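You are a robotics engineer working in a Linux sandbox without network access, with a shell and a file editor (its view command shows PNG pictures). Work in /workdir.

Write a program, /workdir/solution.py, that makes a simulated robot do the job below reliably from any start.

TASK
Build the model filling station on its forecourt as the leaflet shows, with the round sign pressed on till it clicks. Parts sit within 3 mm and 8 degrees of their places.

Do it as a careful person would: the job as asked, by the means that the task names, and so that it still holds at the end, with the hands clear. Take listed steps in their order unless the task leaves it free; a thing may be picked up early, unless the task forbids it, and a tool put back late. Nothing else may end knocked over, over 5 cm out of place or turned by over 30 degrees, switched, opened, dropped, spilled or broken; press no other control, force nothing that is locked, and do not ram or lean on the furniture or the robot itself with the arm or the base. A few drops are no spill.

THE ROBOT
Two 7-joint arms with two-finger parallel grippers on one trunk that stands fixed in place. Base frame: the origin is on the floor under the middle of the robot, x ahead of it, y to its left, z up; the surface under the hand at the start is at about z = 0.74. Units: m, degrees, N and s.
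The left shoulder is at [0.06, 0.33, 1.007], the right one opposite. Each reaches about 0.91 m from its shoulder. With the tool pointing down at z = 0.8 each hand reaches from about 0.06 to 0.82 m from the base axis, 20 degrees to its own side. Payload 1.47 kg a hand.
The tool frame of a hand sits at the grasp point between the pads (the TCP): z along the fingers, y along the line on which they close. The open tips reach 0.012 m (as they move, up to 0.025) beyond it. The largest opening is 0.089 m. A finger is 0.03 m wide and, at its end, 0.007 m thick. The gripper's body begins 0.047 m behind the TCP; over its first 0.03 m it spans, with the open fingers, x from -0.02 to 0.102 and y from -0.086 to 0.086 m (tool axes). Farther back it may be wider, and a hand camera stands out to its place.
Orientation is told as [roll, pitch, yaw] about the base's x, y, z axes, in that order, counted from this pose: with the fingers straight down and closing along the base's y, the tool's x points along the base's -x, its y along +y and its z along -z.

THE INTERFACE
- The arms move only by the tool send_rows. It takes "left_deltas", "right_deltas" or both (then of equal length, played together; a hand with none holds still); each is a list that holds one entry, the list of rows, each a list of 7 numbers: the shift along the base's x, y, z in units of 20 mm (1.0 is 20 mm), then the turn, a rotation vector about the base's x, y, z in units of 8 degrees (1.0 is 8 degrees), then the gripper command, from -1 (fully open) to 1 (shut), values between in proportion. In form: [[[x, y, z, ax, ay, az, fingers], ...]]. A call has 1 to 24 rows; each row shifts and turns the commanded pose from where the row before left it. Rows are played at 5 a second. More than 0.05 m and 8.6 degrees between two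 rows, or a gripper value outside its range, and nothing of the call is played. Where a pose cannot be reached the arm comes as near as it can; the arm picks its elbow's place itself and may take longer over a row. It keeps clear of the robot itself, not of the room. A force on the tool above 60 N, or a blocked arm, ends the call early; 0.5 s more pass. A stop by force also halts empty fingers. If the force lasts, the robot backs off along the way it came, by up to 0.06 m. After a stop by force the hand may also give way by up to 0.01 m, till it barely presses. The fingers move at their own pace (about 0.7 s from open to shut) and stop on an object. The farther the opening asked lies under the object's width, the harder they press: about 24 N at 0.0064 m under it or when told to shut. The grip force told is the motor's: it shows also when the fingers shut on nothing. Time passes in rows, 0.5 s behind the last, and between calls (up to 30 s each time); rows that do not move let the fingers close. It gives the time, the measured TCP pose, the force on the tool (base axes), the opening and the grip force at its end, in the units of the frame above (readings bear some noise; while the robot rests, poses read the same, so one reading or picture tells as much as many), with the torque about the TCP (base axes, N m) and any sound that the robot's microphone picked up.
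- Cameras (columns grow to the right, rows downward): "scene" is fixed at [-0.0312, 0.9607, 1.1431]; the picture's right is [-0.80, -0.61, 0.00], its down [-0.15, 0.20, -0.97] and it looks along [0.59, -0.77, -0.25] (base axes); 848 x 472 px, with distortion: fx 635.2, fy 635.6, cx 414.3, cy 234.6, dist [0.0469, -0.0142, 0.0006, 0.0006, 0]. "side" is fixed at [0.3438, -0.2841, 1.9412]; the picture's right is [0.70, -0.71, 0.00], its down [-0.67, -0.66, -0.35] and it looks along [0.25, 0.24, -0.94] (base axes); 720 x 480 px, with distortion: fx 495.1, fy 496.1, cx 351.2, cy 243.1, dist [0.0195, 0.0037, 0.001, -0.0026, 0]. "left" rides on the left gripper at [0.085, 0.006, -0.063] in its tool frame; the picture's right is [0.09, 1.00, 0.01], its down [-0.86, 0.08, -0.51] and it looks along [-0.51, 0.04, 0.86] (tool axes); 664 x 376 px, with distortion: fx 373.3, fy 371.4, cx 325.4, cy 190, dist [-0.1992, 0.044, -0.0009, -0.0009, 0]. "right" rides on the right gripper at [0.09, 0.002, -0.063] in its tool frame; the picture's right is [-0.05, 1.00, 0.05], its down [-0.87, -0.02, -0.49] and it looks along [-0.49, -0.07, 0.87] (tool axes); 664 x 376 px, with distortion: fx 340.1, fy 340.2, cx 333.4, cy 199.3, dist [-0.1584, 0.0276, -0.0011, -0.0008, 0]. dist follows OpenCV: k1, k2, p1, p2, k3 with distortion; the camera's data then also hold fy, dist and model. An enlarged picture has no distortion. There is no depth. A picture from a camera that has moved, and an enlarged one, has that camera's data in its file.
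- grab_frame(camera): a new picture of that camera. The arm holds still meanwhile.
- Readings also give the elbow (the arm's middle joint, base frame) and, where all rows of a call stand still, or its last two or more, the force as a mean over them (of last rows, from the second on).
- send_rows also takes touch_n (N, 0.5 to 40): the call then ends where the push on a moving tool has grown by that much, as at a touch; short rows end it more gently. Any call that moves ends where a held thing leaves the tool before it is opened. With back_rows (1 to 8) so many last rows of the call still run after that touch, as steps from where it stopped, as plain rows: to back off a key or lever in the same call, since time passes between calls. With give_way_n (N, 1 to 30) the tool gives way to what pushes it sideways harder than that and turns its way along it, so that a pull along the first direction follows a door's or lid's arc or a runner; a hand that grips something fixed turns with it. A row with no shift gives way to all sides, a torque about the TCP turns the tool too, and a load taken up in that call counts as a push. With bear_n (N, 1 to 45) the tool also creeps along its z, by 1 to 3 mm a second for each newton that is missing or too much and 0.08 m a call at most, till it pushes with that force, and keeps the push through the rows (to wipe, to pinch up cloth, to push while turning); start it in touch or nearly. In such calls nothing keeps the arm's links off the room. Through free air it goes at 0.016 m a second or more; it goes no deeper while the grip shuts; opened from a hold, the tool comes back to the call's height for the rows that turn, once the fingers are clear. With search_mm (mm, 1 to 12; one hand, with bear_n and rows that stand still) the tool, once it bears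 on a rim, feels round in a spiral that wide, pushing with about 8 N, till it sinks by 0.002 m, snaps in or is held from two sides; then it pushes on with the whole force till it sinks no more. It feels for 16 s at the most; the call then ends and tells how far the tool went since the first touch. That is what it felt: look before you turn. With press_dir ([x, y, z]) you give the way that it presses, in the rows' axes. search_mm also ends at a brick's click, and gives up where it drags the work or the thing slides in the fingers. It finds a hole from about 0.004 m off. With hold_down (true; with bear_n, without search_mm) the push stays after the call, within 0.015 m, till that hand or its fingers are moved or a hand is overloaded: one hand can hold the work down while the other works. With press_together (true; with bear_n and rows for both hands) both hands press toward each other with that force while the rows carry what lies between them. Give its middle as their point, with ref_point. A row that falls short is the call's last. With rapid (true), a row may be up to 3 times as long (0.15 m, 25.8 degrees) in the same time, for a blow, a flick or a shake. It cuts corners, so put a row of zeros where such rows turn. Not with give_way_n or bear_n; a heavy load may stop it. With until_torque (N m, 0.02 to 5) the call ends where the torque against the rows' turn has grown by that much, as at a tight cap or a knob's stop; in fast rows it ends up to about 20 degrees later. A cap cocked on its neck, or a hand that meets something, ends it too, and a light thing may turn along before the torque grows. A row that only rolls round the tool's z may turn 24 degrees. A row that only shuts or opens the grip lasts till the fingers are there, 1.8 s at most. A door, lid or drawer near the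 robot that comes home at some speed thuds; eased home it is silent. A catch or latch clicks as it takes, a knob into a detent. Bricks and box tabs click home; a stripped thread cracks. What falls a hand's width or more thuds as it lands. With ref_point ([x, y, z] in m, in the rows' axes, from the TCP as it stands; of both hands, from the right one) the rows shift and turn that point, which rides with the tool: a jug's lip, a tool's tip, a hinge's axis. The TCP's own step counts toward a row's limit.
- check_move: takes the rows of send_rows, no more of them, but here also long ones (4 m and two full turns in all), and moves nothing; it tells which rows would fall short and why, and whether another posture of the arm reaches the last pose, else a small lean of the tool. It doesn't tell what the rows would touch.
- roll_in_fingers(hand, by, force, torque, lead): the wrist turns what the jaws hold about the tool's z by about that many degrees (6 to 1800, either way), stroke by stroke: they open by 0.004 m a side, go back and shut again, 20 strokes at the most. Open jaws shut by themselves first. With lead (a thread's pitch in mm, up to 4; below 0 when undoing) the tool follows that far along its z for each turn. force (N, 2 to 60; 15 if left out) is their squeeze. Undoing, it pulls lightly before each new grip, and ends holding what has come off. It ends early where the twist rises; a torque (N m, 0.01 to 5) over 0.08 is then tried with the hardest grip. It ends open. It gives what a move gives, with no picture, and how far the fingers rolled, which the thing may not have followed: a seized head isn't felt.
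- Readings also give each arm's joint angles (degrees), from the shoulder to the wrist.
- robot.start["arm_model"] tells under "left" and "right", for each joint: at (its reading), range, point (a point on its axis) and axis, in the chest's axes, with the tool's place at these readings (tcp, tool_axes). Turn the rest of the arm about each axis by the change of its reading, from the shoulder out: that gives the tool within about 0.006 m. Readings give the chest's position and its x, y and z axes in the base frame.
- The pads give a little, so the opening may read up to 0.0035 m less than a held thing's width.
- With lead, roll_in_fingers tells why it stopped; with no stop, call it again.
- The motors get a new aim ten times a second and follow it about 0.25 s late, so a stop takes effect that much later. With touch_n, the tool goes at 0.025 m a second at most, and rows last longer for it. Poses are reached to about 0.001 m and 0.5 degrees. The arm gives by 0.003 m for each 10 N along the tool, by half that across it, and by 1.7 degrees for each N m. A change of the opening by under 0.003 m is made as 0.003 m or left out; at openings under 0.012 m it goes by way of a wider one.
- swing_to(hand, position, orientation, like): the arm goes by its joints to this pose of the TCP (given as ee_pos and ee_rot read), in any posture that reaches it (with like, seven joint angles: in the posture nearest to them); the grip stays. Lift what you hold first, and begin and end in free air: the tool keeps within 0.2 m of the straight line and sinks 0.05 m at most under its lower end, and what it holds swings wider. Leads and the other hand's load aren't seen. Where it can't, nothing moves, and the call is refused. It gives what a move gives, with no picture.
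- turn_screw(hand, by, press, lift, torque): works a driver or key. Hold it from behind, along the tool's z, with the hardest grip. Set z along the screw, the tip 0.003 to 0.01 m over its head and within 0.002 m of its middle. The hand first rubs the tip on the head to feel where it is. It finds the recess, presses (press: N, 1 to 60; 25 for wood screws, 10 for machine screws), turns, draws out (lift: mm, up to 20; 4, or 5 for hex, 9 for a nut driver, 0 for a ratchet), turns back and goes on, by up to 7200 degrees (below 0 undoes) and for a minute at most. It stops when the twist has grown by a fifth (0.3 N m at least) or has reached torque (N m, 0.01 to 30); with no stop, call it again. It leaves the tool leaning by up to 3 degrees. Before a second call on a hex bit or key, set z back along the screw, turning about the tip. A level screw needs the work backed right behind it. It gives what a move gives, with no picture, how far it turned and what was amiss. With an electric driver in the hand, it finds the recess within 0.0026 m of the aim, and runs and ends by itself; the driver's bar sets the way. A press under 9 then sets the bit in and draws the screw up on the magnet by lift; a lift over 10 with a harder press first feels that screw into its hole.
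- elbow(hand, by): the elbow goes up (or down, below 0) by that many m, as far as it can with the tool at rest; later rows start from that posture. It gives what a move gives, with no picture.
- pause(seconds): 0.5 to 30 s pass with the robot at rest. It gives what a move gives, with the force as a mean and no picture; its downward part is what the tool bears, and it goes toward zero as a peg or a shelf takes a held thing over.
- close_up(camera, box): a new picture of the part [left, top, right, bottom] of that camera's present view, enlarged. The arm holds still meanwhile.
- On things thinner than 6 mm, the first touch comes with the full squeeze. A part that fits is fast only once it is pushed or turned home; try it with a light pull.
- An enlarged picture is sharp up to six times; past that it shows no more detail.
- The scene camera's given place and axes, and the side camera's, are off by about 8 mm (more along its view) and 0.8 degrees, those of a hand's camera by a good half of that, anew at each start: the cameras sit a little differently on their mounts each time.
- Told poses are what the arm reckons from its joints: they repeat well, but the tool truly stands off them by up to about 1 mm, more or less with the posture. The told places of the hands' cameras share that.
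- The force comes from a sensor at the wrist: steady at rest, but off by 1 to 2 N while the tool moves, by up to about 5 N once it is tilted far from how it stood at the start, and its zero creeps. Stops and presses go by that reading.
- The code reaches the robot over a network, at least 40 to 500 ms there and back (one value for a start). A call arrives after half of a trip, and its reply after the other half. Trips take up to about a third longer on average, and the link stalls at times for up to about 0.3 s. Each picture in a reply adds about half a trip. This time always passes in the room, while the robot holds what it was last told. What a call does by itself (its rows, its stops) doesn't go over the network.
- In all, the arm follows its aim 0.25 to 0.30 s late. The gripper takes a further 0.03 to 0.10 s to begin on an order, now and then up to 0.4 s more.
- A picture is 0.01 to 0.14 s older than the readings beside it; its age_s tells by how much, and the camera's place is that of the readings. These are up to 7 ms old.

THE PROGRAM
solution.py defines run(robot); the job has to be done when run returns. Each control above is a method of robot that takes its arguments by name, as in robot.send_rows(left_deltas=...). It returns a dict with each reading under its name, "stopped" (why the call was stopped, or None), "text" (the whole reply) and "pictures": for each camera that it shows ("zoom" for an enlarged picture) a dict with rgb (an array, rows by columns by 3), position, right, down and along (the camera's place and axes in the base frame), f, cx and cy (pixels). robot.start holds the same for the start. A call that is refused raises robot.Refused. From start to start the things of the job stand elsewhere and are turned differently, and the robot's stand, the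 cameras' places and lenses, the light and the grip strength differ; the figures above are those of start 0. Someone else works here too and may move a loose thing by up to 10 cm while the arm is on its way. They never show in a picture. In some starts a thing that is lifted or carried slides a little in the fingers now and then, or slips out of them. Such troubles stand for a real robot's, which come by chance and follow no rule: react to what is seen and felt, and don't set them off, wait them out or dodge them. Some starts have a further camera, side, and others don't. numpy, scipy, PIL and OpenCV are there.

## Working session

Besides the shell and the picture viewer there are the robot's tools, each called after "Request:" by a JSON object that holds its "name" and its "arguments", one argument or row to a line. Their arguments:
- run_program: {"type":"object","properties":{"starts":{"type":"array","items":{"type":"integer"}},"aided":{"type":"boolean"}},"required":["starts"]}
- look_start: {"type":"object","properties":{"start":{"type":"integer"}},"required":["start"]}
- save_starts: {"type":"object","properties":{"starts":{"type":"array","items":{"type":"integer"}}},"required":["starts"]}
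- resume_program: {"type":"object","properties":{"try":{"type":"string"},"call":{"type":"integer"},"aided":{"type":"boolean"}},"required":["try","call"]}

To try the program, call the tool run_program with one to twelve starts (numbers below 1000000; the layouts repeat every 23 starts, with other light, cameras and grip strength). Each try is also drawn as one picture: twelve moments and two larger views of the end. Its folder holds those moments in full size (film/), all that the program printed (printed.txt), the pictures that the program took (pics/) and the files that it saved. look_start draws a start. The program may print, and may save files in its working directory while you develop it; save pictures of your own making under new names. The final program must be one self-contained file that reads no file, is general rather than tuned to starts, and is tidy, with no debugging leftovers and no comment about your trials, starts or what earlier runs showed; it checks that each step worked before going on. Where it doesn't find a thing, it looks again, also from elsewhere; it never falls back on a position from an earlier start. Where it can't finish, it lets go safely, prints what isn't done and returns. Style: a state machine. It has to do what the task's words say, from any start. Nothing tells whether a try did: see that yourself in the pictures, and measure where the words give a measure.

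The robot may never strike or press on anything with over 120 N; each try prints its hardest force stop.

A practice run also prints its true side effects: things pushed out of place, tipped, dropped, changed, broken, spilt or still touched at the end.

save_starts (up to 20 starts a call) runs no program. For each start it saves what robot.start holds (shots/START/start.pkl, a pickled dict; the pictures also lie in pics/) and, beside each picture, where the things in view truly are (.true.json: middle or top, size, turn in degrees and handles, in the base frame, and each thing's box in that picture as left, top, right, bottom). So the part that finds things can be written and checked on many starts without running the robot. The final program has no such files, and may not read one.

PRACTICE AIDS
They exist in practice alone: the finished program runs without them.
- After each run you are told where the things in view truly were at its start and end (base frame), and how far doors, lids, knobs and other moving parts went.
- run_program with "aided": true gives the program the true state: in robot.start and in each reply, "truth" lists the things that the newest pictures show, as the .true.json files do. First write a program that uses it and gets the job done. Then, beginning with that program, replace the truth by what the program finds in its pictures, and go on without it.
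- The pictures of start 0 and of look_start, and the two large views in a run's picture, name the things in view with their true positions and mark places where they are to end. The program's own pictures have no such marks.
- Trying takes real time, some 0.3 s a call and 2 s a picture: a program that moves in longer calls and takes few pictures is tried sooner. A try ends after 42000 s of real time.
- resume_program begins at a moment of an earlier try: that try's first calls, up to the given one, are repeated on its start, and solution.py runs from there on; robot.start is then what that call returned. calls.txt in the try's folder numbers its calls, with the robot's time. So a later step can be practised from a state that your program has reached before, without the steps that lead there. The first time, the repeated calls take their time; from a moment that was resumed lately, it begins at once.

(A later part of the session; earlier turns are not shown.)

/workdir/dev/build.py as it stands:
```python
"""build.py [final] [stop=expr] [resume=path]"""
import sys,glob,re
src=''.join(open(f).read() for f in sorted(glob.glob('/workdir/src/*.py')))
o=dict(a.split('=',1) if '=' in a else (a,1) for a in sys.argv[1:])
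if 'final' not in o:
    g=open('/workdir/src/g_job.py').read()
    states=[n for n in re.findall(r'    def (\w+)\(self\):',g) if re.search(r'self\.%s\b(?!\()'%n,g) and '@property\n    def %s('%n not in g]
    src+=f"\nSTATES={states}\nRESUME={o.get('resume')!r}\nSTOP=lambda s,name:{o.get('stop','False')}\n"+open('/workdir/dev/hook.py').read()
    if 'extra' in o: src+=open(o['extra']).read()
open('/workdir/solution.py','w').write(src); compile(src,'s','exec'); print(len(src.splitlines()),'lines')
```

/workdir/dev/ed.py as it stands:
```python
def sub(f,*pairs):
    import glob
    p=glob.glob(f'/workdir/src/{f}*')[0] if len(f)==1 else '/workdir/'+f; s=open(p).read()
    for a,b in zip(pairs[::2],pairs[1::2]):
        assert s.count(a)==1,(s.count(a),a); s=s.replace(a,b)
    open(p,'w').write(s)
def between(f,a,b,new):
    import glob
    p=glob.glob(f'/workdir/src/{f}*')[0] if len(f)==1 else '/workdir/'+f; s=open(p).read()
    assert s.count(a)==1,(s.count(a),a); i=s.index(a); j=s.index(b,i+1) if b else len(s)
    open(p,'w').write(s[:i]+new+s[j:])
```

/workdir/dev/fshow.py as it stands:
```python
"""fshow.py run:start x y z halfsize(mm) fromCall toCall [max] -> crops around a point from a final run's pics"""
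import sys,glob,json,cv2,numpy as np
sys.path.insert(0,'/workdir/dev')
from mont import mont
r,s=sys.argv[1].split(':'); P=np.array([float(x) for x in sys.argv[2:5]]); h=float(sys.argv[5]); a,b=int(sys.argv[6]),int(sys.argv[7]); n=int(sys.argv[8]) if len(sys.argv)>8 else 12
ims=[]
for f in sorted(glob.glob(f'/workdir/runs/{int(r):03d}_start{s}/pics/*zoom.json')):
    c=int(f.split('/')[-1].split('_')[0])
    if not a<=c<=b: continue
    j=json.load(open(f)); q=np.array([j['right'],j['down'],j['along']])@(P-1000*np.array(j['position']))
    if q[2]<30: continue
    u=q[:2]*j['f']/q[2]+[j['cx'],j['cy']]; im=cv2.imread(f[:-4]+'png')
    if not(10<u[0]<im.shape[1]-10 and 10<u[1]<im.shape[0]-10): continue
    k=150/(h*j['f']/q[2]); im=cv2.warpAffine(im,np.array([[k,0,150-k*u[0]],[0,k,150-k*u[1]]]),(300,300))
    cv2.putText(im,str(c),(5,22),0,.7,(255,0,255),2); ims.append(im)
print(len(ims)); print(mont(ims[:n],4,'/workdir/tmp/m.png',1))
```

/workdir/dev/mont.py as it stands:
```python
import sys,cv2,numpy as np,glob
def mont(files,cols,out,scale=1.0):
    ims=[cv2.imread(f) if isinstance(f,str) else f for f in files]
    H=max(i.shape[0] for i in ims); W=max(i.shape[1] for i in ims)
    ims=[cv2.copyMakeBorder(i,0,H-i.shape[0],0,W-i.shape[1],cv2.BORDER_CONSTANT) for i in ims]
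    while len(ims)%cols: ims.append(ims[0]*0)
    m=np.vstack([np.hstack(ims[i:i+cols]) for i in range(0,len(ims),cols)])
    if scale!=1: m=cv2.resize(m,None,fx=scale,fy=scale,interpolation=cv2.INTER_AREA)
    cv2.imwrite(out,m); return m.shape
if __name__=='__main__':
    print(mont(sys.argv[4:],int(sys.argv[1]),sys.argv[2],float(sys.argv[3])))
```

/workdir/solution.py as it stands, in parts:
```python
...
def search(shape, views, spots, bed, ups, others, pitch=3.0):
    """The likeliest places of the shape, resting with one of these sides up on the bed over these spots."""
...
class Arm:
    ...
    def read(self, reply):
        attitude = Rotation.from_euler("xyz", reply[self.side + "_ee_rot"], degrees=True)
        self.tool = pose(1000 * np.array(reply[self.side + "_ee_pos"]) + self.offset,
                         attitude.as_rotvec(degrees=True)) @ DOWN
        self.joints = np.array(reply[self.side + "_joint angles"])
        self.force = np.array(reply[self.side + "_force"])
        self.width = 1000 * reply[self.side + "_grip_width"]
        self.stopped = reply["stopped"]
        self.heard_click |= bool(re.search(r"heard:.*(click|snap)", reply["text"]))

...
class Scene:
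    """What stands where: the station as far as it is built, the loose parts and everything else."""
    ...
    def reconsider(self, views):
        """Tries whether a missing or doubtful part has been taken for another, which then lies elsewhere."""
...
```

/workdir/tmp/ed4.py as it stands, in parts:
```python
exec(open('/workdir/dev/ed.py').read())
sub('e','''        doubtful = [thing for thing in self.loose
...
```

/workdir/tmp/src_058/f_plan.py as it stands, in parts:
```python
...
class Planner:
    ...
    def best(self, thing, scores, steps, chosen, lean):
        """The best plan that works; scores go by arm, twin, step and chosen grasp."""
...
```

Request:
{"name": "run_program", "arguments": {
  "starts": [1048,1049,1050,1051,1052]
}}

```text
start 1048: the program ran to its end; ended at 1215 s after 641 calls; force stops 0; side effects: none; picture: runs/059_start1048/film.png
truly, at the start (base frame, m): shop front middle [0.724, 0.444, 0.776], turned -88.0 degrees; long shop wall middle [0.635, 0.421, 0.776], turned -88.0 degrees; short shop wall middle [0.666, 0.456, 0.776], turned -167.0 degrees; short shop wall middle [0.704, 0.371, 0.776], turned -180.0 degrees; shop roof middle [0.363, 0.389, 0.74], turned 100.0 degrees; red fuel pump middle [0.643, -0.105, 0.768], turned 143.0 degrees; green fuel pump middle [0.637, -0.035, 0.768], turned 118.0 degrees; canopy column middle [0.752, -0.067, 0.789], turned -176.0 degrees; canopy column middle [0.748, -0.103, 0.789], turned 92.0 degrees; station canopy middle [0.485, -0.154, 0.744], turned 129.0 degrees; sign pole middle [0.763, -0.145, 0.788], turned 92.0 degrees; model taxi middle [0.564, 0.45, 0.755], turned -46.0 degrees; round sign middle [0.681, -0.078, 0.744], turned 90.0 degrees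; plaster forecourt middle [0.594, 0.157, 0.748], turned -88.0 degrees; blue project board middle [0.624, 0.158, 0.74], turned -88.0 degrees
truly, at the end (base frame, m): shop front middle [0.631, 0.074, 0.782], turned -88.0 degrees; long shop wall middle [0.675, 0.075, 0.782], turned -88.0 degrees; short shop wall middle [0.655, 0.024, 0.782], turned -88.0 degrees; short shop wall middle [0.652, 0.126, 0.782], turned 92.0 degrees; shop roof middle [0.654, 0.075, 0.826], turned 92.0 degrees; red fuel pump middle [0.579, 0.215, 0.78], turned -88.0 degrees; green fuel pump middle [0.581, 0.175, 0.78], turned 91.0 degrees; canopy column middle [0.581, 0.135, 0.795], turned -88.0 degrees; canopy column middle [0.578, 0.255, 0.795], turned 91.0 degrees; station canopy middle [0.58, 0.195, 0.846], turned 92.0 degrees; sign pole middle [0.535, 0.036, 0.792], turned 91.0 degrees; model taxi middle [0.526, 0.193, 0.769], turned -88.0 degrees; round sign middle [0.535, 0.036, 0.863], turned 90.0 degrees
The filling station is built.

start 1049: the program ran to its end; ended at 1193 s after 656 calls; force stops 0; side effects: none; picture: runs/059_start1049/film.png
truly, at the start (base frame, m): shop front middle [0.767, 0.402, 0.796], turned -89.0 degrees; long shop wall middle [0.662, 0.4, 0.796], turned -89.0 degrees; short shop wall middle [0.713, 0.441, 0.796], turned -179.0 degrees; short shop wall middle [0.697, 0.341, 0.796], turned -175.0 degrees; shop roof middle [0.593, 0.37, 0.767], turned 107.0 degrees; red fuel pump middle [0.666, -0.136, 0.787], turned 128.0 degrees; green fuel pump middle [0.67, -0.095, 0.787], turned 100.0 degrees; canopy column middle [0.76, -0.047, 0.808], turned 98.0 degrees; canopy column middle [0.773, -0.105, 0.808], turned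 21.0 degrees; station canopy middle [0.468, -0.136, 0.762], turned 40.0 degrees; sign pole middle [0.766, -0.158, 0.808], turned 95.0 degrees; model taxi middle [0.459, 0.458, 0.77], turned 30.0 degrees; round sign middle [0.637, -0.183, 0.764], turned -6.0 degrees
truly, at the end (base frame, m): shop front middle [0.653, 0.055, 0.802], turned -89.0 degrees; long shop wall middle [0.697, 0.055, 0.802], turned 91.0 degrees; short shop wall middle [0.674, 0.106, 0.802], turned 91.0 degrees; short shop wall middle [0.677, 0.004, 0.802], turned 92.0 degrees; shop roof middle [0.675, 0.055, 0.845], turned -89.0 degrees; red fuel pump middle [0.602, 0.196, 0.799], turned -89.0 degrees; green fuel pump middle [0.603, 0.155, 0.799], turned 91.0 degrees; canopy column middle [0.602, 0.236, 0.814], turned -179.0 degrees; canopy column middle [0.604, 0.116, 0.814], turned 91.0 degrees; station canopy middle [0.603, 0.176, 0.866], turned 91.0 degrees; sign pole middle [0.556, 0.017, 0.812], turned 91.0 degrees; model taxi middle [0.549, 0.175, 0.788], turned -89.0 degrees; round sign middle [0.556, 0.017, 0.882], turned 91.0 degrees
The filling station is built.

start 1050: the program ran to its end; ended at 1504 s after 725 calls; force stops 0; side effects: none; picture: runs/059_start1050/film.png
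truly, at the start (base frame, m): shop front middle [0.78, 0.294, 0.791], turned -91.0 degrees; long shop wall middle [0.675, 0.296, 0.791], turned -91.0 degrees; short shop wall middle [0.748, 0.317, 0.791], turned -169.0 degrees; short shop wall middle [0.709, 0.261, 0.791], turned 179.0 degrees; shop roof middle [0.542, 0.361, 0.763], turned -110.0 degrees; red fuel pump middle [0.645, -0.193, 0.783], turned -143.0 degrees; green fuel pump middle [0.665, -0.213, 0.783], turned 46.0 degrees; canopy column middle [0.759, -0.178, 0.804], turned -95.0 degrees; canopy column middle [0.75, -0.209, 0.804], turned 92.0 degrees; station canopy middle [0.464, -0.243, 0.758], turned -159.0 degrees; sign pole middle [0.773, -0.282, 0.803], turned 94.0 degrees; model taxi middle [0.462, 0.242, 0.766], turned 177.0 degrees; round sign middle [0.684, -0.291, 0.76], turned 113.0 degrees; plaster forecourt middle [0.619, 0.036, 0.763], turned -91.0 degrees
truly, at the end (base frame, m): shop front middle [0.653, -0.048, 0.797], turned -91.0 degrees; long shop wall middle [0.697, -0.048, 0.797], turned -91.0 degrees; short shop wall middle [0.675, -0.099, 0.797], turned -91.0 degrees; short shop wall middle [0.677, 0.003, 0.797], turned 89.0 degrees; shop roof middle [0.676, -0.048, 0.841], turned -92.0 degrees; red fuel pump middle [0.608, 0.096, 0.795], turned -92.0 degrees; green fuel pump middle [0.607, 0.055, 0.795], turned 89.0 degrees; canopy column middle [0.606, 0.015, 0.81], turned 179.0 degrees; canopy column middle [0.609, 0.136, 0.81], turned 89.0 degrees; station canopy middle [0.607, 0.076, 0.861], turned -91.0 degrees; sign pole middle [0.554, -0.081, 0.807], turned 89.0 degrees; model taxi middle [0.554, 0.077, 0.784], turned -91.0 degrees; round sign middle [0.554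, -0.081, 0.878], turned 89.0 degrees
bring: stopped (right hand): the held thing left the tool; the commanded pose is now the measured one
The filling station is built.

start 1051: the program ran to its end; ended at 1302 s after 730 calls; force stops 0; side effects: none; picture: runs/059_start1051/film.png
truly, at the start (base frame, m): shop front middle [0.675, 0.275, 0.793], turned 88.0 degrees; long shop wall middle [0.78, 0.273, 0.793], turned 89.0 degrees; short shop wall middle [0.728, 0.314, 0.793], turned 178.0 degrees; short shop wall middle [0.705, 0.245, 0.793], turned -8.0 degrees; shop roof middle [0.406, 0.297, 0.756], turned -107.0 degrees; red fuel pump middle [0.661, -0.218, 0.784], turned -1.0 degrees; green fuel pump middle [0.657, -0.274, 0.784], turned 61.0 degrees; canopy column middle [0.755, -0.179, 0.805], turned -100.0 degrees; canopy column middle [0.761, -0.254, 0.805], turned 92.0 degrees; station canopy middle [0.496, -0.299, 0.761], turned -71.0 degrees; sign pole middle [0.742, -0.315, 0.805], turned 98.0 degrees; model taxi middle [0.537, 0.314, 0.771], turned 82.0 degrees; round sign middle [0.621, -0.322, 0.761], turned -120.0 degrees; plaster forecourt middle [0.621, 0.014, 0.765], turned -91.0 degrees; blue project board middle [0.65, 0.013, 0.757], turned -91.0 degrees
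truly, at the end (base frame, m): shop front middle [0.655, -0.069, 0.799], turned -91.0 degrees; long shop wall middle [0.699, -0.07, 0.799], turned 89.0 degrees; short shop wall middle [0.678, -0.019, 0.799], turned 89.0 degrees; short shop wall middle [0.676, -0.12, 0.799], turned 89.0 degrees; shop roof middle [0.677, -0.07, 0.842], turned -91.0 degrees; red fuel pump middle [0.609, 0.074, 0.796], turned -91.0 degrees; green fuel pump middle [0.608, 0.034, 0.796], turned -91.0 degrees; canopy column middle [0.609, 0.114, 0.811], turned -1.0 degrees; canopy column middle [0.608, -0.006, 0.811], turned 179.0 degrees; station canopy middle [0.609, 0.054, 0.863], turned -91.0 degrees; sign pole middle [0.556, -0.104, 0.809], turned -91.0 degrees; model taxi middle [0.555, 0.055, 0.785], turned -91.0 degrees; round sign middle [0.556, -0.104, 0.879], turned 89.0 degrees
The filling station is built.

start 1052: the program ran to its end; ended at 1218 s after 649 calls; force stops 0; side effects: none; picture: runs/059_start1052/film.png
truly, at the start (base frame, m): shop front middle [0.77, 0.29, 0.793], turned -91.0 degrees; long shop wall middle [0.665, 0.291, 0.793], turned -91.0 degrees; short shop wall middle [0.718, 0.331, 0.793], turned 179.0 degrees; short shop wall middle [0.717, 0.251, 0.793], turned 179.0 degrees; shop roof middle [0.537, 0.367, 0.764], turned -13.0 degrees; red fuel pump middle [0.652, -0.172, 0.784], turned -160.0 degrees; green fuel pump middle [0.651, -0.262, 0.784], turned 78.0 degrees; canopy column middle [0.733, -0.176, 0.805], turned -26.0 degrees; canopy column middle [0.755, -0.237, 0.805], turned 89.0 degrees; station canopy middle [0.502, -0.221, 0.761], turned 92.0 degrees; sign pole middle [0.771, -0.276, 0.805], turned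 99.0 degrees; model taxi middle [0.433, 0.243, 0.764], turned 170.0 degrees; round sign middle [0.709, -0.218, 0.761], turned -140.0 degrees; plaster forecourt middle [0.613, 0.03, 0.765], turned -91.0 degrees
truly, at the end (base frame, m): shop front middle [0.647, -0.053, 0.799], turned -91.0 degrees; long shop wall middle [0.692, -0.053, 0.799], turned -91.0 degrees; short shop wall middle [0.67, -0.104, 0.799], turned 90.0 degrees; short shop wall middle [0.671, -0.002, 0.799], turned -91.0 degrees; shop roof middle [0.669, -0.054, 0.842], turned 90.0 degrees; red fuel pump middle [0.601, 0.09, 0.796], turned 89.0 degrees; green fuel pump middle [0.6, 0.05, 0.796], turned 89.0 degrees; canopy column middle [0.601, 0.13, 0.811], turned 89.0 degrees; canopy column middle [0.6, 0.01, 0.811], turned 180.0 degrees; station canopy middle [0.601, 0.07, 0.863], turned -90.0 degrees; sign pole middle [0.549, -0.088, 0.809], turned 90.0 degrees; model taxi middle [0.547, 0.07, 0.785], turned -91.0 degrees; round sign middle [0.549, -0.088, 0.879], turned 89.0 degrees
The filling station is built.
```

```bash
cd /workdir && cat > dev/chk.py <<'E'
"""reads lines 'start: x y z yaw; ...' in the order of the truth list; fits the forecourt and prints the worst errors"""
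import sys,numpy as np,itertools
N='front long short short roof red green col col canopy pole taxi sign'.split()
G=np.array([(82,36,28),(82,80,28),(31,58,28),(133,58,28),(82,58,71.2),(-60,-12,25.5),(-20,-12,25.5),(-100,-12,40.3),(20,-12,40.3),(-40,-12,92),(118,-62,37.8),(-40,-66,14.5),(118,-62,108.5)],float)
PER=np.array([360,180,180,180,180,180,180,90,90,180,180,360,180])
for l in sys.stdin:
    if ':' not in l: continue
    s,r=l.split(':'); T=np.array([[float(x) for x in p.split()] for p in r.split(';')]); best=None
    for a,b in itertools.product(([2,3],[3,2]),([7,8],[8,7])):
        g=G.copy(); g[[2,3]]=G[a]; g[[7,8]]=G[b]
        p,q=(x[:,0]+1j*x[:,1] for x in (g-g.mean(0),T-T.mean(0))); w=(q*p.conj()).sum(); w/=abs(w)
        dz=T[:,2]-g[:,2]; dz-=np.median(dz); e=np.hypot(abs(q-w*p),dz); da=abs((T[:,3]-np.degrees(np.angle(w))+PER/2)%PER-PER/2)
        if best is None or e.max()<best[0]: best=(e.max(),N[e.argmax()],da.max(),N[da.argmax()],T[12,2]-T[10,2])
    print(s,'worst %.1f mm (%s), %.1f deg (%s), sign over pole %.0f'%best)
E
python3 dev/chk.py <<'E'
1044: 669 119 786 82;625 126 786 -98;639 72 786 82;654 173 786 -98;647 123 829 82;696 -29 783 81;702 11 783 82;708 51 798 172;690 -68 798 171;699 -9 850 -98;771 141 796 -99;753 -16 772 82;771 141 866 82
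1045: 652 -89 800 -88;696 -88 800 92;674 -37 800 92;676 -139 800 -88;675 -89 843 91;600 52 797 92;602 12 797 91;599 92 812 -178;602 -28 812 2;600 32 864 92;555 -127 810 92;547 31 786 -88;555 -127 880 92
1046: 634 75 800 -90;679 75 800 -90;657 126 800 90;657 24 800 -90;657 75 844 90;586 217 798 90;586 177 798 90;586 137 813 180;586 257 813 -90;586 197 864 -90;536 39 810 -89;532 196 787 -90;536 39 881 90
1047: 668 -56 790 -88;713 -55 790 92;693 -106 790 -88;689 -4 790 92;691 -55 834 92;615 84 788 -88;617 44 788 -87;614 124 803 -88;618 4 803 92;616 64 854 92;572 -96 800 91;562 62 777 -88;572 -96 871 90
1048: 631 74 782 -88;675 75 782 -88;655 24 782 -88;652 126 782 92;654 75 826 92;579 215 780 -88;581 175 780 91;581 135 795 -88;578 255 795 91;580 195 846 92;535 36 792 91;526 193 769 -88;535 36 863 90
1049: 653 55 802 -89;697 55 802 91;674 106 802 91;677 4 802 92;675 55 845 -89;602 196 799 -89;603 155 799 91;602 236 814 -179;604 116 814 91;603 176 866 91;556 17 812 91;549 175 788 -89;556 17 882 91
1050: 653 -48 797 -91;697 -48 797 -91;675 -99 797 -91;677 3 797 89;676 -48 841 -92;608 96 795 -92;607 55 795 89;606 15 810 179;609 136 810 89;607 76 861 -91;554 -81 807 89;554 77 784 -91;554 -81 878 89
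1051: 655 -69 799 -91;699 -70 799 89;678 -19 799 89;676 -120 799 89;677 -70 842 -91;609 74 796 -91;608 34 796 -91;609 114 811 -1;608 -6 811 179;609 54 863 -91;556 -104 809 -91;555 55 785 -91;556 -104 879 89
1052: 647 -53 799 -91;692 -53 799 -91;670 -104 799 90;671 -2 799 -91;669 -54 842 90;601 90 796 89;600 50 796 89;601 130 811 89;600 10 811 180;601 70 863 -90;549 -88 809 90;547 70 785 -91;549 -88 879 89
E
```

```text
1044 worst 0.8 mm (red), 0.8 deg (red), sign over pole 70
1045 worst 1.2 mm (short), 0.5 deg (roof), sign over pole 70
1046 worst 0.9 mm (short), 0.8 deg (pole), sign over pole 71
1047 worst 0.9 mm (front), 2.2 deg (sign), sign over pole 71
1048 worst 0.9 mm (long), 1.7 deg (sign), sign over pole 71
1049 worst 0.9 mm (short), 0.9 deg (short), sign over pole 70
1050 worst 1.0 mm (short), 0.8 deg (roof), sign over pole 71
1051 worst 0.7 mm (col), 0.1 deg (front), sign over pole 70
1052 worst 1.2 mm (roof), 0.5 deg (short), sign over pole 70
```

View /workdir/runs/059_start1050/film.png

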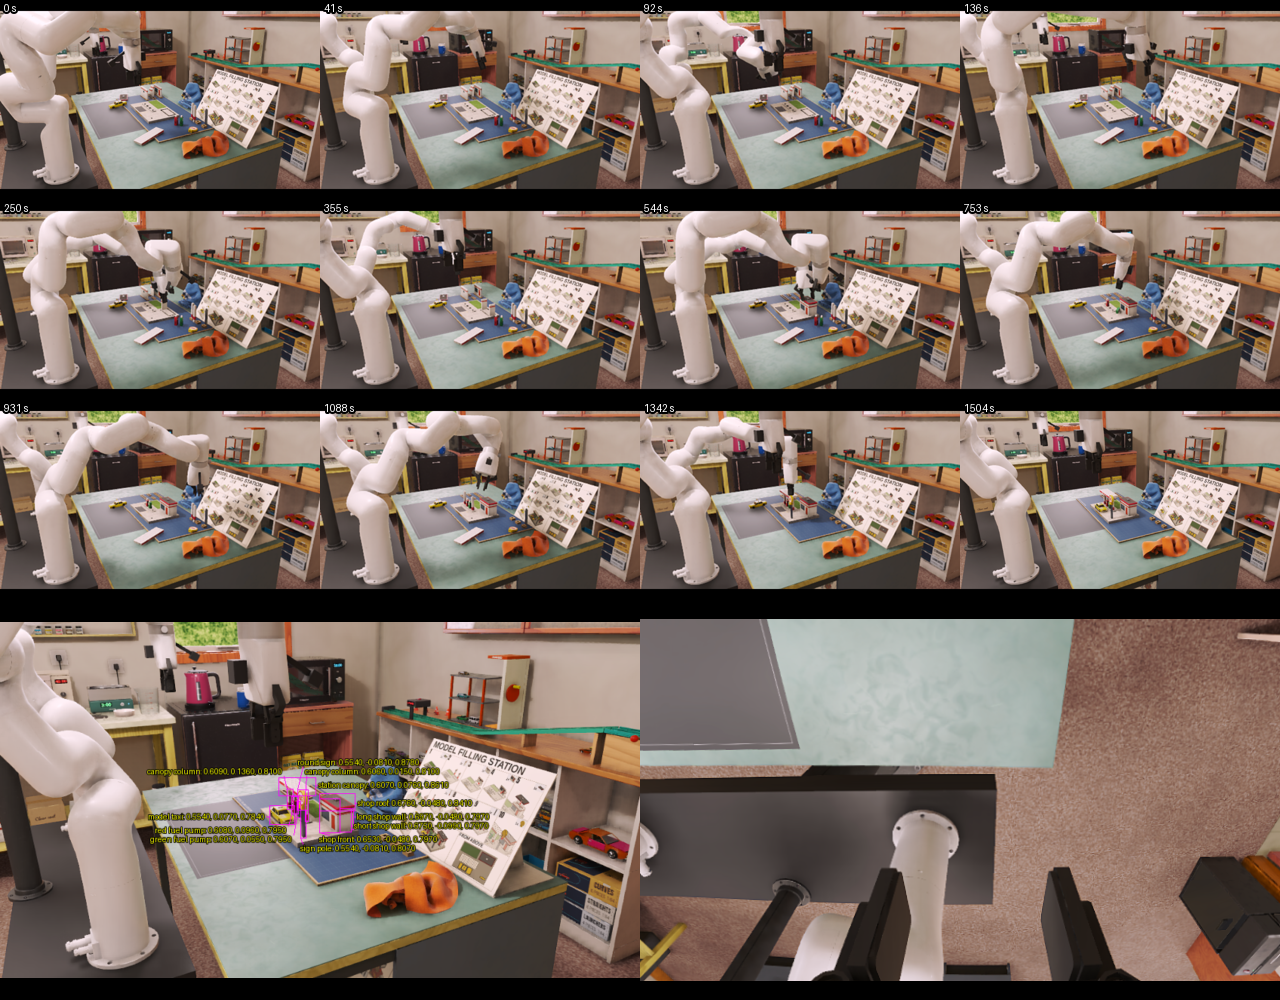

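Request:
{"name": "run_program", "arguments": {
  "starts": [1053,1054,1055,1056,1057]
}}

```text
start 1053: the program ran to its end; ended at 1257 s after 654 calls; force stops 0; side effects: none; picture: runs/060_start1053/film.png
truly, at the start (base frame, m): shop front middle [0.49, -0.228, 0.793], turned -99.0 degrees; long shop wall middle [0.594, -0.243, 0.793], turned -99.0 degrees; short shop wall middle [0.556, -0.261, 0.793], turned -6.0 degrees; short shop wall middle [0.533, -0.173, 0.793], turned 150.0 degrees; shop roof middle [0.684, -0.234, 0.765], turned 29.0 degrees; red fuel pump middle [0.684, 0.273, 0.785], turned -103.0 degrees; green fuel pump middle [0.68, 0.229, 0.785], turned -81.0 degrees; canopy column middle [0.584, 0.213, 0.806], turned 174.0 degrees; canopy column middle [0.578, 0.292, 0.806], turned -99.0 degrees; station canopy middle [0.814, 0.337, 0.761], turned -176.0 degrees; sign pole middle [0.61, 0.357, 0.805], turned -91.0 degrees; model taxi middle [0.856, -0.265, 0.764], turned 109.0 degrees; round sign middle [0.624, 0.313, 0.762], turned 48.0 degrees; model filling station leaflet middle [0.454, 0.412, 0.88], turned 81.0 degrees; club t-shirt middle [0.383, 0.019, 0.784], its own corners (two of the hem, then the upper outer ends) [[0.401, 0.099, 0.749], [0.407, 0.016, 0.749], [0.285, 0.015, 0.75], [0.459, 0.068, 0.752]], the middle of its top edge [0.319, -0.065, 0.749], 17% lying open
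truly, at the end (base frame, m): shop front middle [0.659, 0.095, 0.799], turned 82.0 degrees; long shop wall middle [0.615, 0.102, 0.799], turned 81.0 degrees; short shop wall middle [0.644, 0.149, 0.799], turned -99.0 degrees; short shop wall middle [0.629, 0.048, 0.799], turned -98.0 degrees; shop roof middle [0.637, 0.099, 0.843], turned -99.0 degrees; red fuel pump middle [0.685, -0.052, 0.797], turned -99.0 degrees; green fuel pump middle [0.691, -0.013, 0.797], turned -99.0 degrees; canopy column middle [0.697, 0.027, 0.812], turned 82.0 degrees; canopy column middle [0.679, -0.092, 0.812], turned -9.0 degrees; station canopy middle [0.688, -0.033, 0.863], turned 82.0 degrees; sign pole middle [0.761, 0.116, 0.809], turned -99.0 degrees; model taxi middle [0.742, -0.041, 0.786], turned 81.0 degrees; round sign middle [0.761, 0.116, 0.88], turned 81.0 degrees; model filling station leaflet middle [0.454, 0.412, 0.88], turned 81.0 degrees
The filling station is built.

start 1054: the program ran to its end; ended at 1259 s after 707 calls; force stops 0; side effects: none; picture: runs/060_start1054/film.png
truly, at the start (base frame, m): shop front middle [0.646, -0.295, 0.779], turned -96.0 degrees; long shop wall middle [0.511, -0.258, 0.779], turned -98.0 degrees; short shop wall middle [0.574, -0.311, 0.779], turned -6.0 degrees; short shop wall middle [0.584, -0.231, 0.779], turned -7.0 degrees; shop roof middle [0.72, -0.258, 0.751], turned -108.0 degrees; red fuel pump middle [0.693, 0.164, 0.771], turned -30.0 degrees; green fuel pump middle [0.689, 0.256, 0.771], turned 139.0 degrees; canopy column middle [0.591, 0.227, 0.792], turned 164.0 degrees; canopy column middle [0.619, 0.266, 0.792], turned 111.0 degrees; station canopy middle [0.824, 0.246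, 0.747], turned -41.0 degrees; sign pole middle [0.604, 0.312, 0.791], turned -97.0 degrees; model taxi middle [0.919, -0.254, 0.75], turned -136.0 degrees; round sign middle [0.636, 0.222, 0.748], turned 149.0 degrees; model filling station leaflet middle [0.469, 0.373, 0.866], turned 83.0 degrees; club t-shirt middle [0.412, -0.022, 0.77], its own corners (two of the hem, then the upper outer ends) [[0.427, 0.058, 0.735], [0.436, -0.024, 0.735], [0.314, -0.029, 0.737], [0.486, 0.03, 0.738]], the middle of its top edge [0.35, -0.108, 0.735], 17% lying open; blue project board middle [0.681, -0.019, 0.743], turned 83.0 degrees
truly, at the end (base frame, m): shop front middle [0.685, 0.063, 0.785], turned 83.0 degrees; long shop wall middle [0.641, 0.068, 0.785], turned -97.0 degrees; short shop wall middle [0.668, 0.116, 0.785], turned 83.0 degrees; short shop wall middle [0.656, 0.015, 0.785], turned 83.0 degrees; shop roof middle [0.663, 0.066, 0.829], turned 84.0 degrees; red fuel pump middle [0.716, -0.084, 0.783], turned 83.0 degrees; green fuel pump middle [0.721, -0.044, 0.783], turned -97.0 degrees; canopy column middle [0.712, -0.124, 0.798], turned 173.0 degrees; canopy column middle [0.725, -0.005, 0.798], turned -7.0 degrees; station canopy middle [0.719, -0.064, 0.849], turned -97.0 degrees; sign pole middle [0.786, 0.087, 0.795], turned 83.0 degrees; model taxi middle [0.774, -0.07, 0.772], turned 84.0 degrees; round sign middle [0.786, 0.087, 0.866], turned 83.0 degrees; model filling station leaflet middle [0.469, 0.373, 0.866], turned 83.0 degrees
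The filling station is built.

start 1055: the program ran to its end; ended at 1200 s after 677 calls; force stops 0; side effects: none; picture: runs/060_start1055/film.png
truly, at the start (base frame, m): shop front middle [0.632, 0.482, 0.779], turned 99.0 degrees; long shop wall middle [0.736, 0.498, 0.779], turned 99.0 degrees; short shop wall middle [0.662, 0.531, 0.779], turned -172.0 degrees; short shop wall middle [0.673, 0.452, 0.779], turned -166.0 degrees; shop roof middle [0.542, 0.471, 0.751], turned 95.0 degrees; red fuel pump middle [0.692, -0.019, 0.771], turned 117.0 degrees; green fuel pump middle [0.688, 0.018, 0.771], turned 118.0 degrees; canopy column middle [0.778, 0.031, 0.792], turned 10.0 degrees; canopy column middle [0.811, -0.004, 0.792], turned 107.0 degrees; station canopy middle [0.555, -0.142, 0.747], turned -132.0 degrees; sign pole middle [0.809, -0.052, 0.791], turned -55.0 degrees; model taxi middle [0.447, 0.468, 0.754], turned 147.0 degrees; round sign middle [0.687, -0.079, 0.748], turned -156.0 degrees; plaster forecourt middle [0.623, 0.215, 0.751], turned -81.0 degrees; blue project board middle [0.652, 0.22, 0.743], turned -81.0 degrees
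truly, at the end (base frame, m): shop front middle [0.671, 0.138, 0.785], turned -81.0 degrees; long shop wall middle [0.715, 0.145, 0.785], turned -81.0 degrees; short shop wall middle [0.686, 0.192, 0.785], turned -81.0 degrees; short shop wall middle [0.701, 0.091, 0.785], turned 99.0 degrees; shop roof middle [0.694, 0.141, 0.829], turned 99.0 degrees; red fuel pump middle [0.602, 0.271, 0.783], turned -81.0 degrees; green fuel pump middle [0.608, 0.232, 0.783], turned -81.0 degrees; canopy column middle [0.596, 0.311, 0.798], turned -81.0 degrees; canopy column middle [0.615, 0.192, 0.798], turned 99.0 degrees; station canopy middle [0.605, 0.252, 0.849], turned 99.0 degrees; sign pole middle [0.58, 0.088, 0.795], turned -81.0 degrees; model taxi middle [0.553, 0.243, 0.772], turned -80.0 degrees; round sign middle [0.58, 0.088, 0.866], turned 98.0 degrees
bring: stopped in row 4 (left hand): the force on the tool changed by as much as was asked; the commanded pose now lies on the row's line, as far along as the tool got
The filling station is built.

start 1056: the program ran to its end; ended at 1192 s after 626 calls; force stops 0; side effects: none; picture: runs/060_start1056/film.png
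truly, at the start (base frame, m): shop front middle [0.665, 0.418, 0.791], turned 93.0 degrees; long shop wall middle [0.77, 0.425, 0.791], turned 94.0 degrees; short shop wall middle [0.692, 0.456, 0.791], turned -170.0 degrees; short shop wall middle [0.698, 0.395, 0.791], turned -168.0 degrees; shop roof middle [0.455, 0.421, 0.758], turned 68.0 degrees; red fuel pump middle [0.695, -0.099, 0.782], turned -37.0 degrees; green fuel pump middle [0.709, -0.057, 0.782], turned -130.0 degrees; canopy column middle [0.793, -0.046, 0.803], turned -175.0 degrees; canopy column middle [0.797, -0.101, 0.803], turned -178.0 degrees; station canopy middle [0.601, -0.102, 0.759], turned -135.0 degrees; sign pole middle [0.816, -0.157, 0.803], turned 79.0 degrees; model taxi middle [0.454, 0.109, 0.763], turned 13.0 degrees; round sign middle [0.747, -0.121, 0.759], turned 166.0 degrees; plaster forecourt middle [0.634, 0.153, 0.763], turned -86.0 degrees; blue project board middle [0.663, 0.155, 0.755], turned -86.0 degrees
truly, at the end (base frame, m): shop front middle [0.675, 0.073, 0.797], turned -86.0 degrees; long shop wall middle [0.719, 0.076, 0.797], turned -86.0 degrees; short shop wall middle [0.701, 0.024, 0.797], turned 94.0 degrees; short shop wall middle [0.694, 0.125, 0.797], turned 94.0 degrees; shop roof middle [0.697, 0.075, 0.84], turned 94.0 degrees; red fuel pump middle [0.617, 0.211, 0.794], turned -86.0 degrees; green fuel pump middle [0.619, 0.171, 0.794], turned -86.0 degrees; canopy column middle [0.623, 0.131, 0.809], turned -86.0 degrees; canopy column middle [0.614, 0.251, 0.809], turned 94.0 degrees; station canopy middle [0.618, 0.192, 0.861], turned 94.0 degrees; sign pole middle [0.579, 0.03, 0.807], turned 94.0 degrees; model taxi middle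 [0.565, 0.188, 0.783], turned -86.0 degrees; round sign middle [0.579, 0.03, 0.877], turned 94.0 degrees
The filling station is built.

start 1057: the program ran to its end; ended at 1203 s after 704 calls; force stops 0; side effects: none; picture: runs/060_start1057/film.png
truly, at the start (base frame, m): shop front middle [0.57, -0.34, 0.776], turned -97.0 degrees; long shop wall middle [0.466, -0.327, 0.776], turned -97.0 degrees; short shop wall middle [0.535, -0.361, 0.776], turned -25.0 degrees; short shop wall middle [0.523, -0.294, 0.776], turned -7.0 degrees; shop roof middle [0.689, -0.432, 0.748], turned 52.0 degrees; red fuel pump middle [0.645, 0.152, 0.768], turned -135.0 degrees; green fuel pump middle [0.652, 0.199, 0.768], turned -91.0 degrees; canopy column middle [0.537, 0.14, 0.789], turned -97.0 degrees; canopy column middle [0.56, 0.175, 0.789], turned -172.0 degrees; station canopy middle [0.782, 0.22, 0.744], turned 24.0 degrees; sign pole middle [0.533, 0.237, 0.788], turned 90.0 degrees; model taxi middle [0.802, -0.446, 0.747], turned 87.0 degrees; round sign middle [0.619, 0.264, 0.744], turned 165.0 degrees; model filling station leaflet middle [0.417, 0.312, 0.863], turned 82.0 degrees; club t-shirt middle [0.355, -0.082, 0.767], its own corners (two of the hem, then the upper outer ends) [[0.371, -0.002, 0.732], [0.379, -0.084, 0.732], [0.256, -0.088, 0.734], [0.429, -0.032, 0.735]], the middle of its top edge [0.292, -0.168, 0.732], 17% lying open; blue project board middle [0.624, -0.083, 0.74], turned 82.0 degrees
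truly, at the end (base frame, m): shop front middle [0.629, -0.001, 0.782], turned 83.0 degrees; long shop wall middle [0.585, 0.005, 0.782], turned -97.0 degrees; short shop wall middle [0.613, 0.053, 0.782], turned 83.0 degrees; short shop wall middle [0.6, -0.048, 0.782], turned 83.0 degrees; shop roof middle [0.607, 0.002, 0.826], turned 83.0 degrees; red fuel pump middle [0.658, -0.148, 0.78], turned 83.0 degrees; green fuel pump middle [0.663, -0.108, 0.78], turned -97.0 degrees; canopy column middle [0.653, -0.187, 0.795], turned 82.0 degrees; canopy column middle [0.668, -0.069, 0.795], turned 172.0 degrees; station canopy middle [0.66, -0.128, 0.846], turned -98.0 degrees; sign pole middle [0.73, 0.022, 0.792], turned 83.0 degrees; model taxi middle [0.714, -0.136, 0.769], turned 83.0 degrees; round sign middle [0.73, 0.022, 0.863], turned 82.0 degrees; model filling station leaflet middle [0.417, 0.312, 0.863], turned 82.0 degrees
The filling station is built.
```

```bash
cd /workdir && python3 dev/chk.py <<'E'
1053: 659 95 799 82;615 102 799 81;644 149 799 -99;629 48 799 -98;637 99 843 -99;685 -52 797 -99;691 -13 797 -99;697 27 812 82;679 -92 812 -9;688 -33 863 82;761 116 809 -99;742 -41 786 81;761 116 880 81
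1054: 685 63 785 83;641 68 785 -97;668 116 785 83;656 15 785 83;663 66 829 84;716 -84 783 83;721 -44 783 -97;712 -124 798 173;725 -5 798 -7;719 -64 849 -97;786 87 795 83;774 -70 772 84;786 87 866 83
1055: 671 138 785 -81;715 145 785 -81;686 192 785 -81;701 91 785 99;694 141 829 99;602 271 783 -81;608 232 783 -81;596 311 798 -81;615 192 798 99;605 252 849 99;580 88 795 -81;553 243 772 -80;580 88 866 98
1056: 675 73 797 -86;719 76 797 -86;701 24 797 94;694 125 797 94;697 75 840 94;617 211 794 -86;619 171 794 -86;623 131 809 -86;614 251 809 94;618 192 861 94;579 30 807 94;565 188 783 -86;579 30 877 94
1057: 629 -1 782 83;585 5 782 -97;613 53 782 83;600 -48 782 83;607 2 826 83;658 -148 780 83;663 -108 780 -97;653 -187 795 82;668 -69 795 172;660 -128 846 -98;730 22 792 83;714 -136 769 83;730 22 863 82
E
python3 - <<'E'
import ast,re,collections
s=open('/workdir/solution.py').read(); t=ast.parse(s)
used=collections.Counter(re.findall(r'[A-Za-z_]\w*',s))
names=[n.name for n in ast.walk(t) if isinstance(n,(ast.FunctionDef,ast.ClassDef))]+[x.id for n in t.body if isinstance(n,ast.Assign) for x in ast.walk(n) if isinstance(x,ast.Name)]+[a.asname or a.name for n in t.body if isinstance(n,(ast.Import,ast.ImportFrom)) for a in n.names]
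print('unused',[n for n in set(names) if used[n]<2])
st={n.attr for n in ast.walk(t) if isinstance(n,ast.Attribute) and isinstance(n.ctx,ast.Store)}; ld={n.attr for n in ast.walk(t) if isinstance(n,ast.Attribute) and isinstance(n.ctx,ast.Load)}
print('attrs never read',st-ld); print('longest',max(map(len,s.splitlines())))
print([l.strip() for l in s.splitlines() if re.search(r'\bopen\(|pickle|truth|imwrite|print\(|\bstarts? \d|debug|TODO',l)])
E
```

```text
1053 worst 0.7 mm (short), 0.6 deg (front), sign over pole 71
1054 worst 1.7 mm (taxi), 0.5 deg (front), sign over pole 71
1055 worst 1.0 mm (roof), 1.2 deg (taxi), sign over pole 71
1056 worst 0.9 mm (green), 0.1 deg (front), sign over pole 70
1057 worst 1.0 mm (taxi), 0.5 deg (col), sign over pole 71
unused []
attrs never read {'force'}
longest 132
['print(f"{state.__name__}: {trouble}")', 'print("Not done: " + ", ".join(undone) if undone else "The filling station is built.")']
```

```bash
cd /workdir && cp solution.py tmp/final_060.py && python3 - <<'E'
exec(open('dev/ed.py').read())
sub('d','''        self.force = np.array(reply[self.side + "_force"])\n''','')
E
grep -c "\.force" dev/hook.py; python3 - <<'E'
L=[l.split() for l in open('/workdir/runs/060_start1055/calls.txt')]
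o='';t=0
for l in L:
    if float(l[1])-t>7: o+=f' [{l[0]}]'
    t=float(l[1]); o+={'send_rows':'r','swing_to':'s','close_up':'P'}[l[3]]
print(o)
E
python3 dev/build.py "stop=s.setbacks>0 and name=='aim'"
```

```text
0
rrssssssPssPsssPssPsPssPssrPsssPsPsssPsPssPssPssP [50]sPsPssPssPsPsPsssPsPsPsPsPssP [79]ssssPsPsP [88]rsPrrrrrrrssrPssPrrrrrrrrrrPPsssPsPssPrsPrrrrrrrrrsrPssPrrrrrrrrrrPPsssPsPssPrsrPrrrrssssrPssPrrrrrrrrrrrrPPsssPssPsPrsPrrrrrrsssssrrPssPssrsrPssPrrrrrrrrrrrrPPsssPsPsPrssPrrrrrrsrPssPrrrrrrPPssssPsPssPssrssPrrrrrrsssPssPrrrrrrrrrrrrPPsssPsPssPrsPrrrrrssssrPssPrrrrrrrrrPPsssrPssPssP [371]rsrPrrrrrrrrrssrPssPrrrrrrrrrrrPPrssPsPssP [413]rssPsPsPssPrsPrrrrrrssrPssPrrrrrrrrrrrrrrPPsssPsPssPssrssPrrrrrssssrPssPrrrrPPsssPssPsssPssPssssPsPssPrssPrrrrrrsssrPssPrrrrrrrrPPsssPsPssPrssPsPsPssP [563]ssrssPrrrrrrsssssrPsPrrrrrrrrPPsrsssPssPsP [605]rssPrrrrrsssrPssPrrrrrrsssPsPssPrssPrrrrrrrrssrPssPrrrrPPssrsPssPssPssPss
2452 lines
```

Request:
{"name": "run_program", "arguments": {
  "starts": [1055],
  "aided": true
}}

```text
start 1055: the program ran to its end; ended at 585 s after 284 calls; force stops 0; side effects: fuelstop front is still touched; picture: runs/061_start1055/film.png
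truly, at the start (base frame, m): shop front middle [0.632, 0.482, 0.779], turned 99.0 degrees; long shop wall middle [0.736, 0.498, 0.779], turned 99.0 degrees; short shop wall middle [0.662, 0.531, 0.779], turned -172.0 degrees; short shop wall middle [0.673, 0.452, 0.779], turned -166.0 degrees; shop roof middle [0.542, 0.471, 0.751], turned 95.0 degrees; red fuel pump middle [0.692, -0.019, 0.771], turned 117.0 degrees; green fuel pump middle [0.688, 0.018, 0.771], turned 118.0 degrees; canopy column middle [0.778, 0.031, 0.792], turned 10.0 degrees; canopy column middle [0.811, -0.004, 0.792], turned 107.0 degrees; station canopy middle [0.555, -0.142, 0.747], turned -132.0 degrees; sign pole middle [0.809, -0.052, 0.791], turned -55.0 degrees; model taxi middle [0.447, 0.468, 0.754], turned 147.0 degrees; round sign middle [0.687, -0.079, 0.748], turned -156.0 degrees; plaster forecourt middle [0.623, 0.215, 0.751], turned -81.0 degrees; blue project board middle [0.652, 0.22, 0.743], turned -81.0 degrees
truly, at the end (base frame, m): shop front middle [0.557, -0.047, 0.797], turned 172.0 degrees; long shop wall middle [0.714, 0.146, 0.785], turned -81.0 degrees; short shop wall middle [0.684, 0.193, 0.785], turned -81.0 degrees; short shop wall middle [0.7, 0.092, 0.785], turned 99.0 degrees; shop roof middle [0.542, 0.471, 0.751], turned 95.0 degrees; red fuel pump middle [0.692, -0.019, 0.771], turned 117.0 degrees; green fuel pump middle [0.688, 0.018, 0.771], turned 118.0 degrees; canopy column middle [0.778, 0.031, 0.792], turned 10.0 degrees; canopy column middle [0.811, -0.004, 0.792], turned 107.0 degrees; station canopy middle [0.555, -0.142, 0.747], turned -132.0 degrees; sign pole middle [0.809, -0.052, 0.791], turned -55.0 degrees; model taxi middle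 [0.447, 0.468, 0.754], turned 147.0 degrees; round sign middle [0.687, -0.079, 0.748], turned -156.0 degrees; plaster forecourt middle [0.623, 0.215, 0.751], turned -81.0 degrees; blue project board middle [0.652, 0.22, 0.743], turned -81.0 degrees; model filling station leaflet middle [0.961, -0.102, 0.866], turned -81.0 degrees
bring: stopped in row 3 (left hand): the held thing left the tool; the commanded pose is now the measured one
Not done: shop front, roof, red pump, green pump, column, column, canopy, pole, sign, taxi, click of the sign
goals shop fr 671,139,785; long wa 714,145,785; short w 685,193,785; short w 700,92,785; roof 692,142,828; red pum 602,272,782; green p 608,232,782; column 595,311,797; column 614,193,797; canopy 605,252,849; pole 579,88,795; taxi 551,244,773; sign 579,88,865; F [622.5, 214.3, 756.9]
robot 585 s real 877 s calls 284 pics 70 MB 706
```

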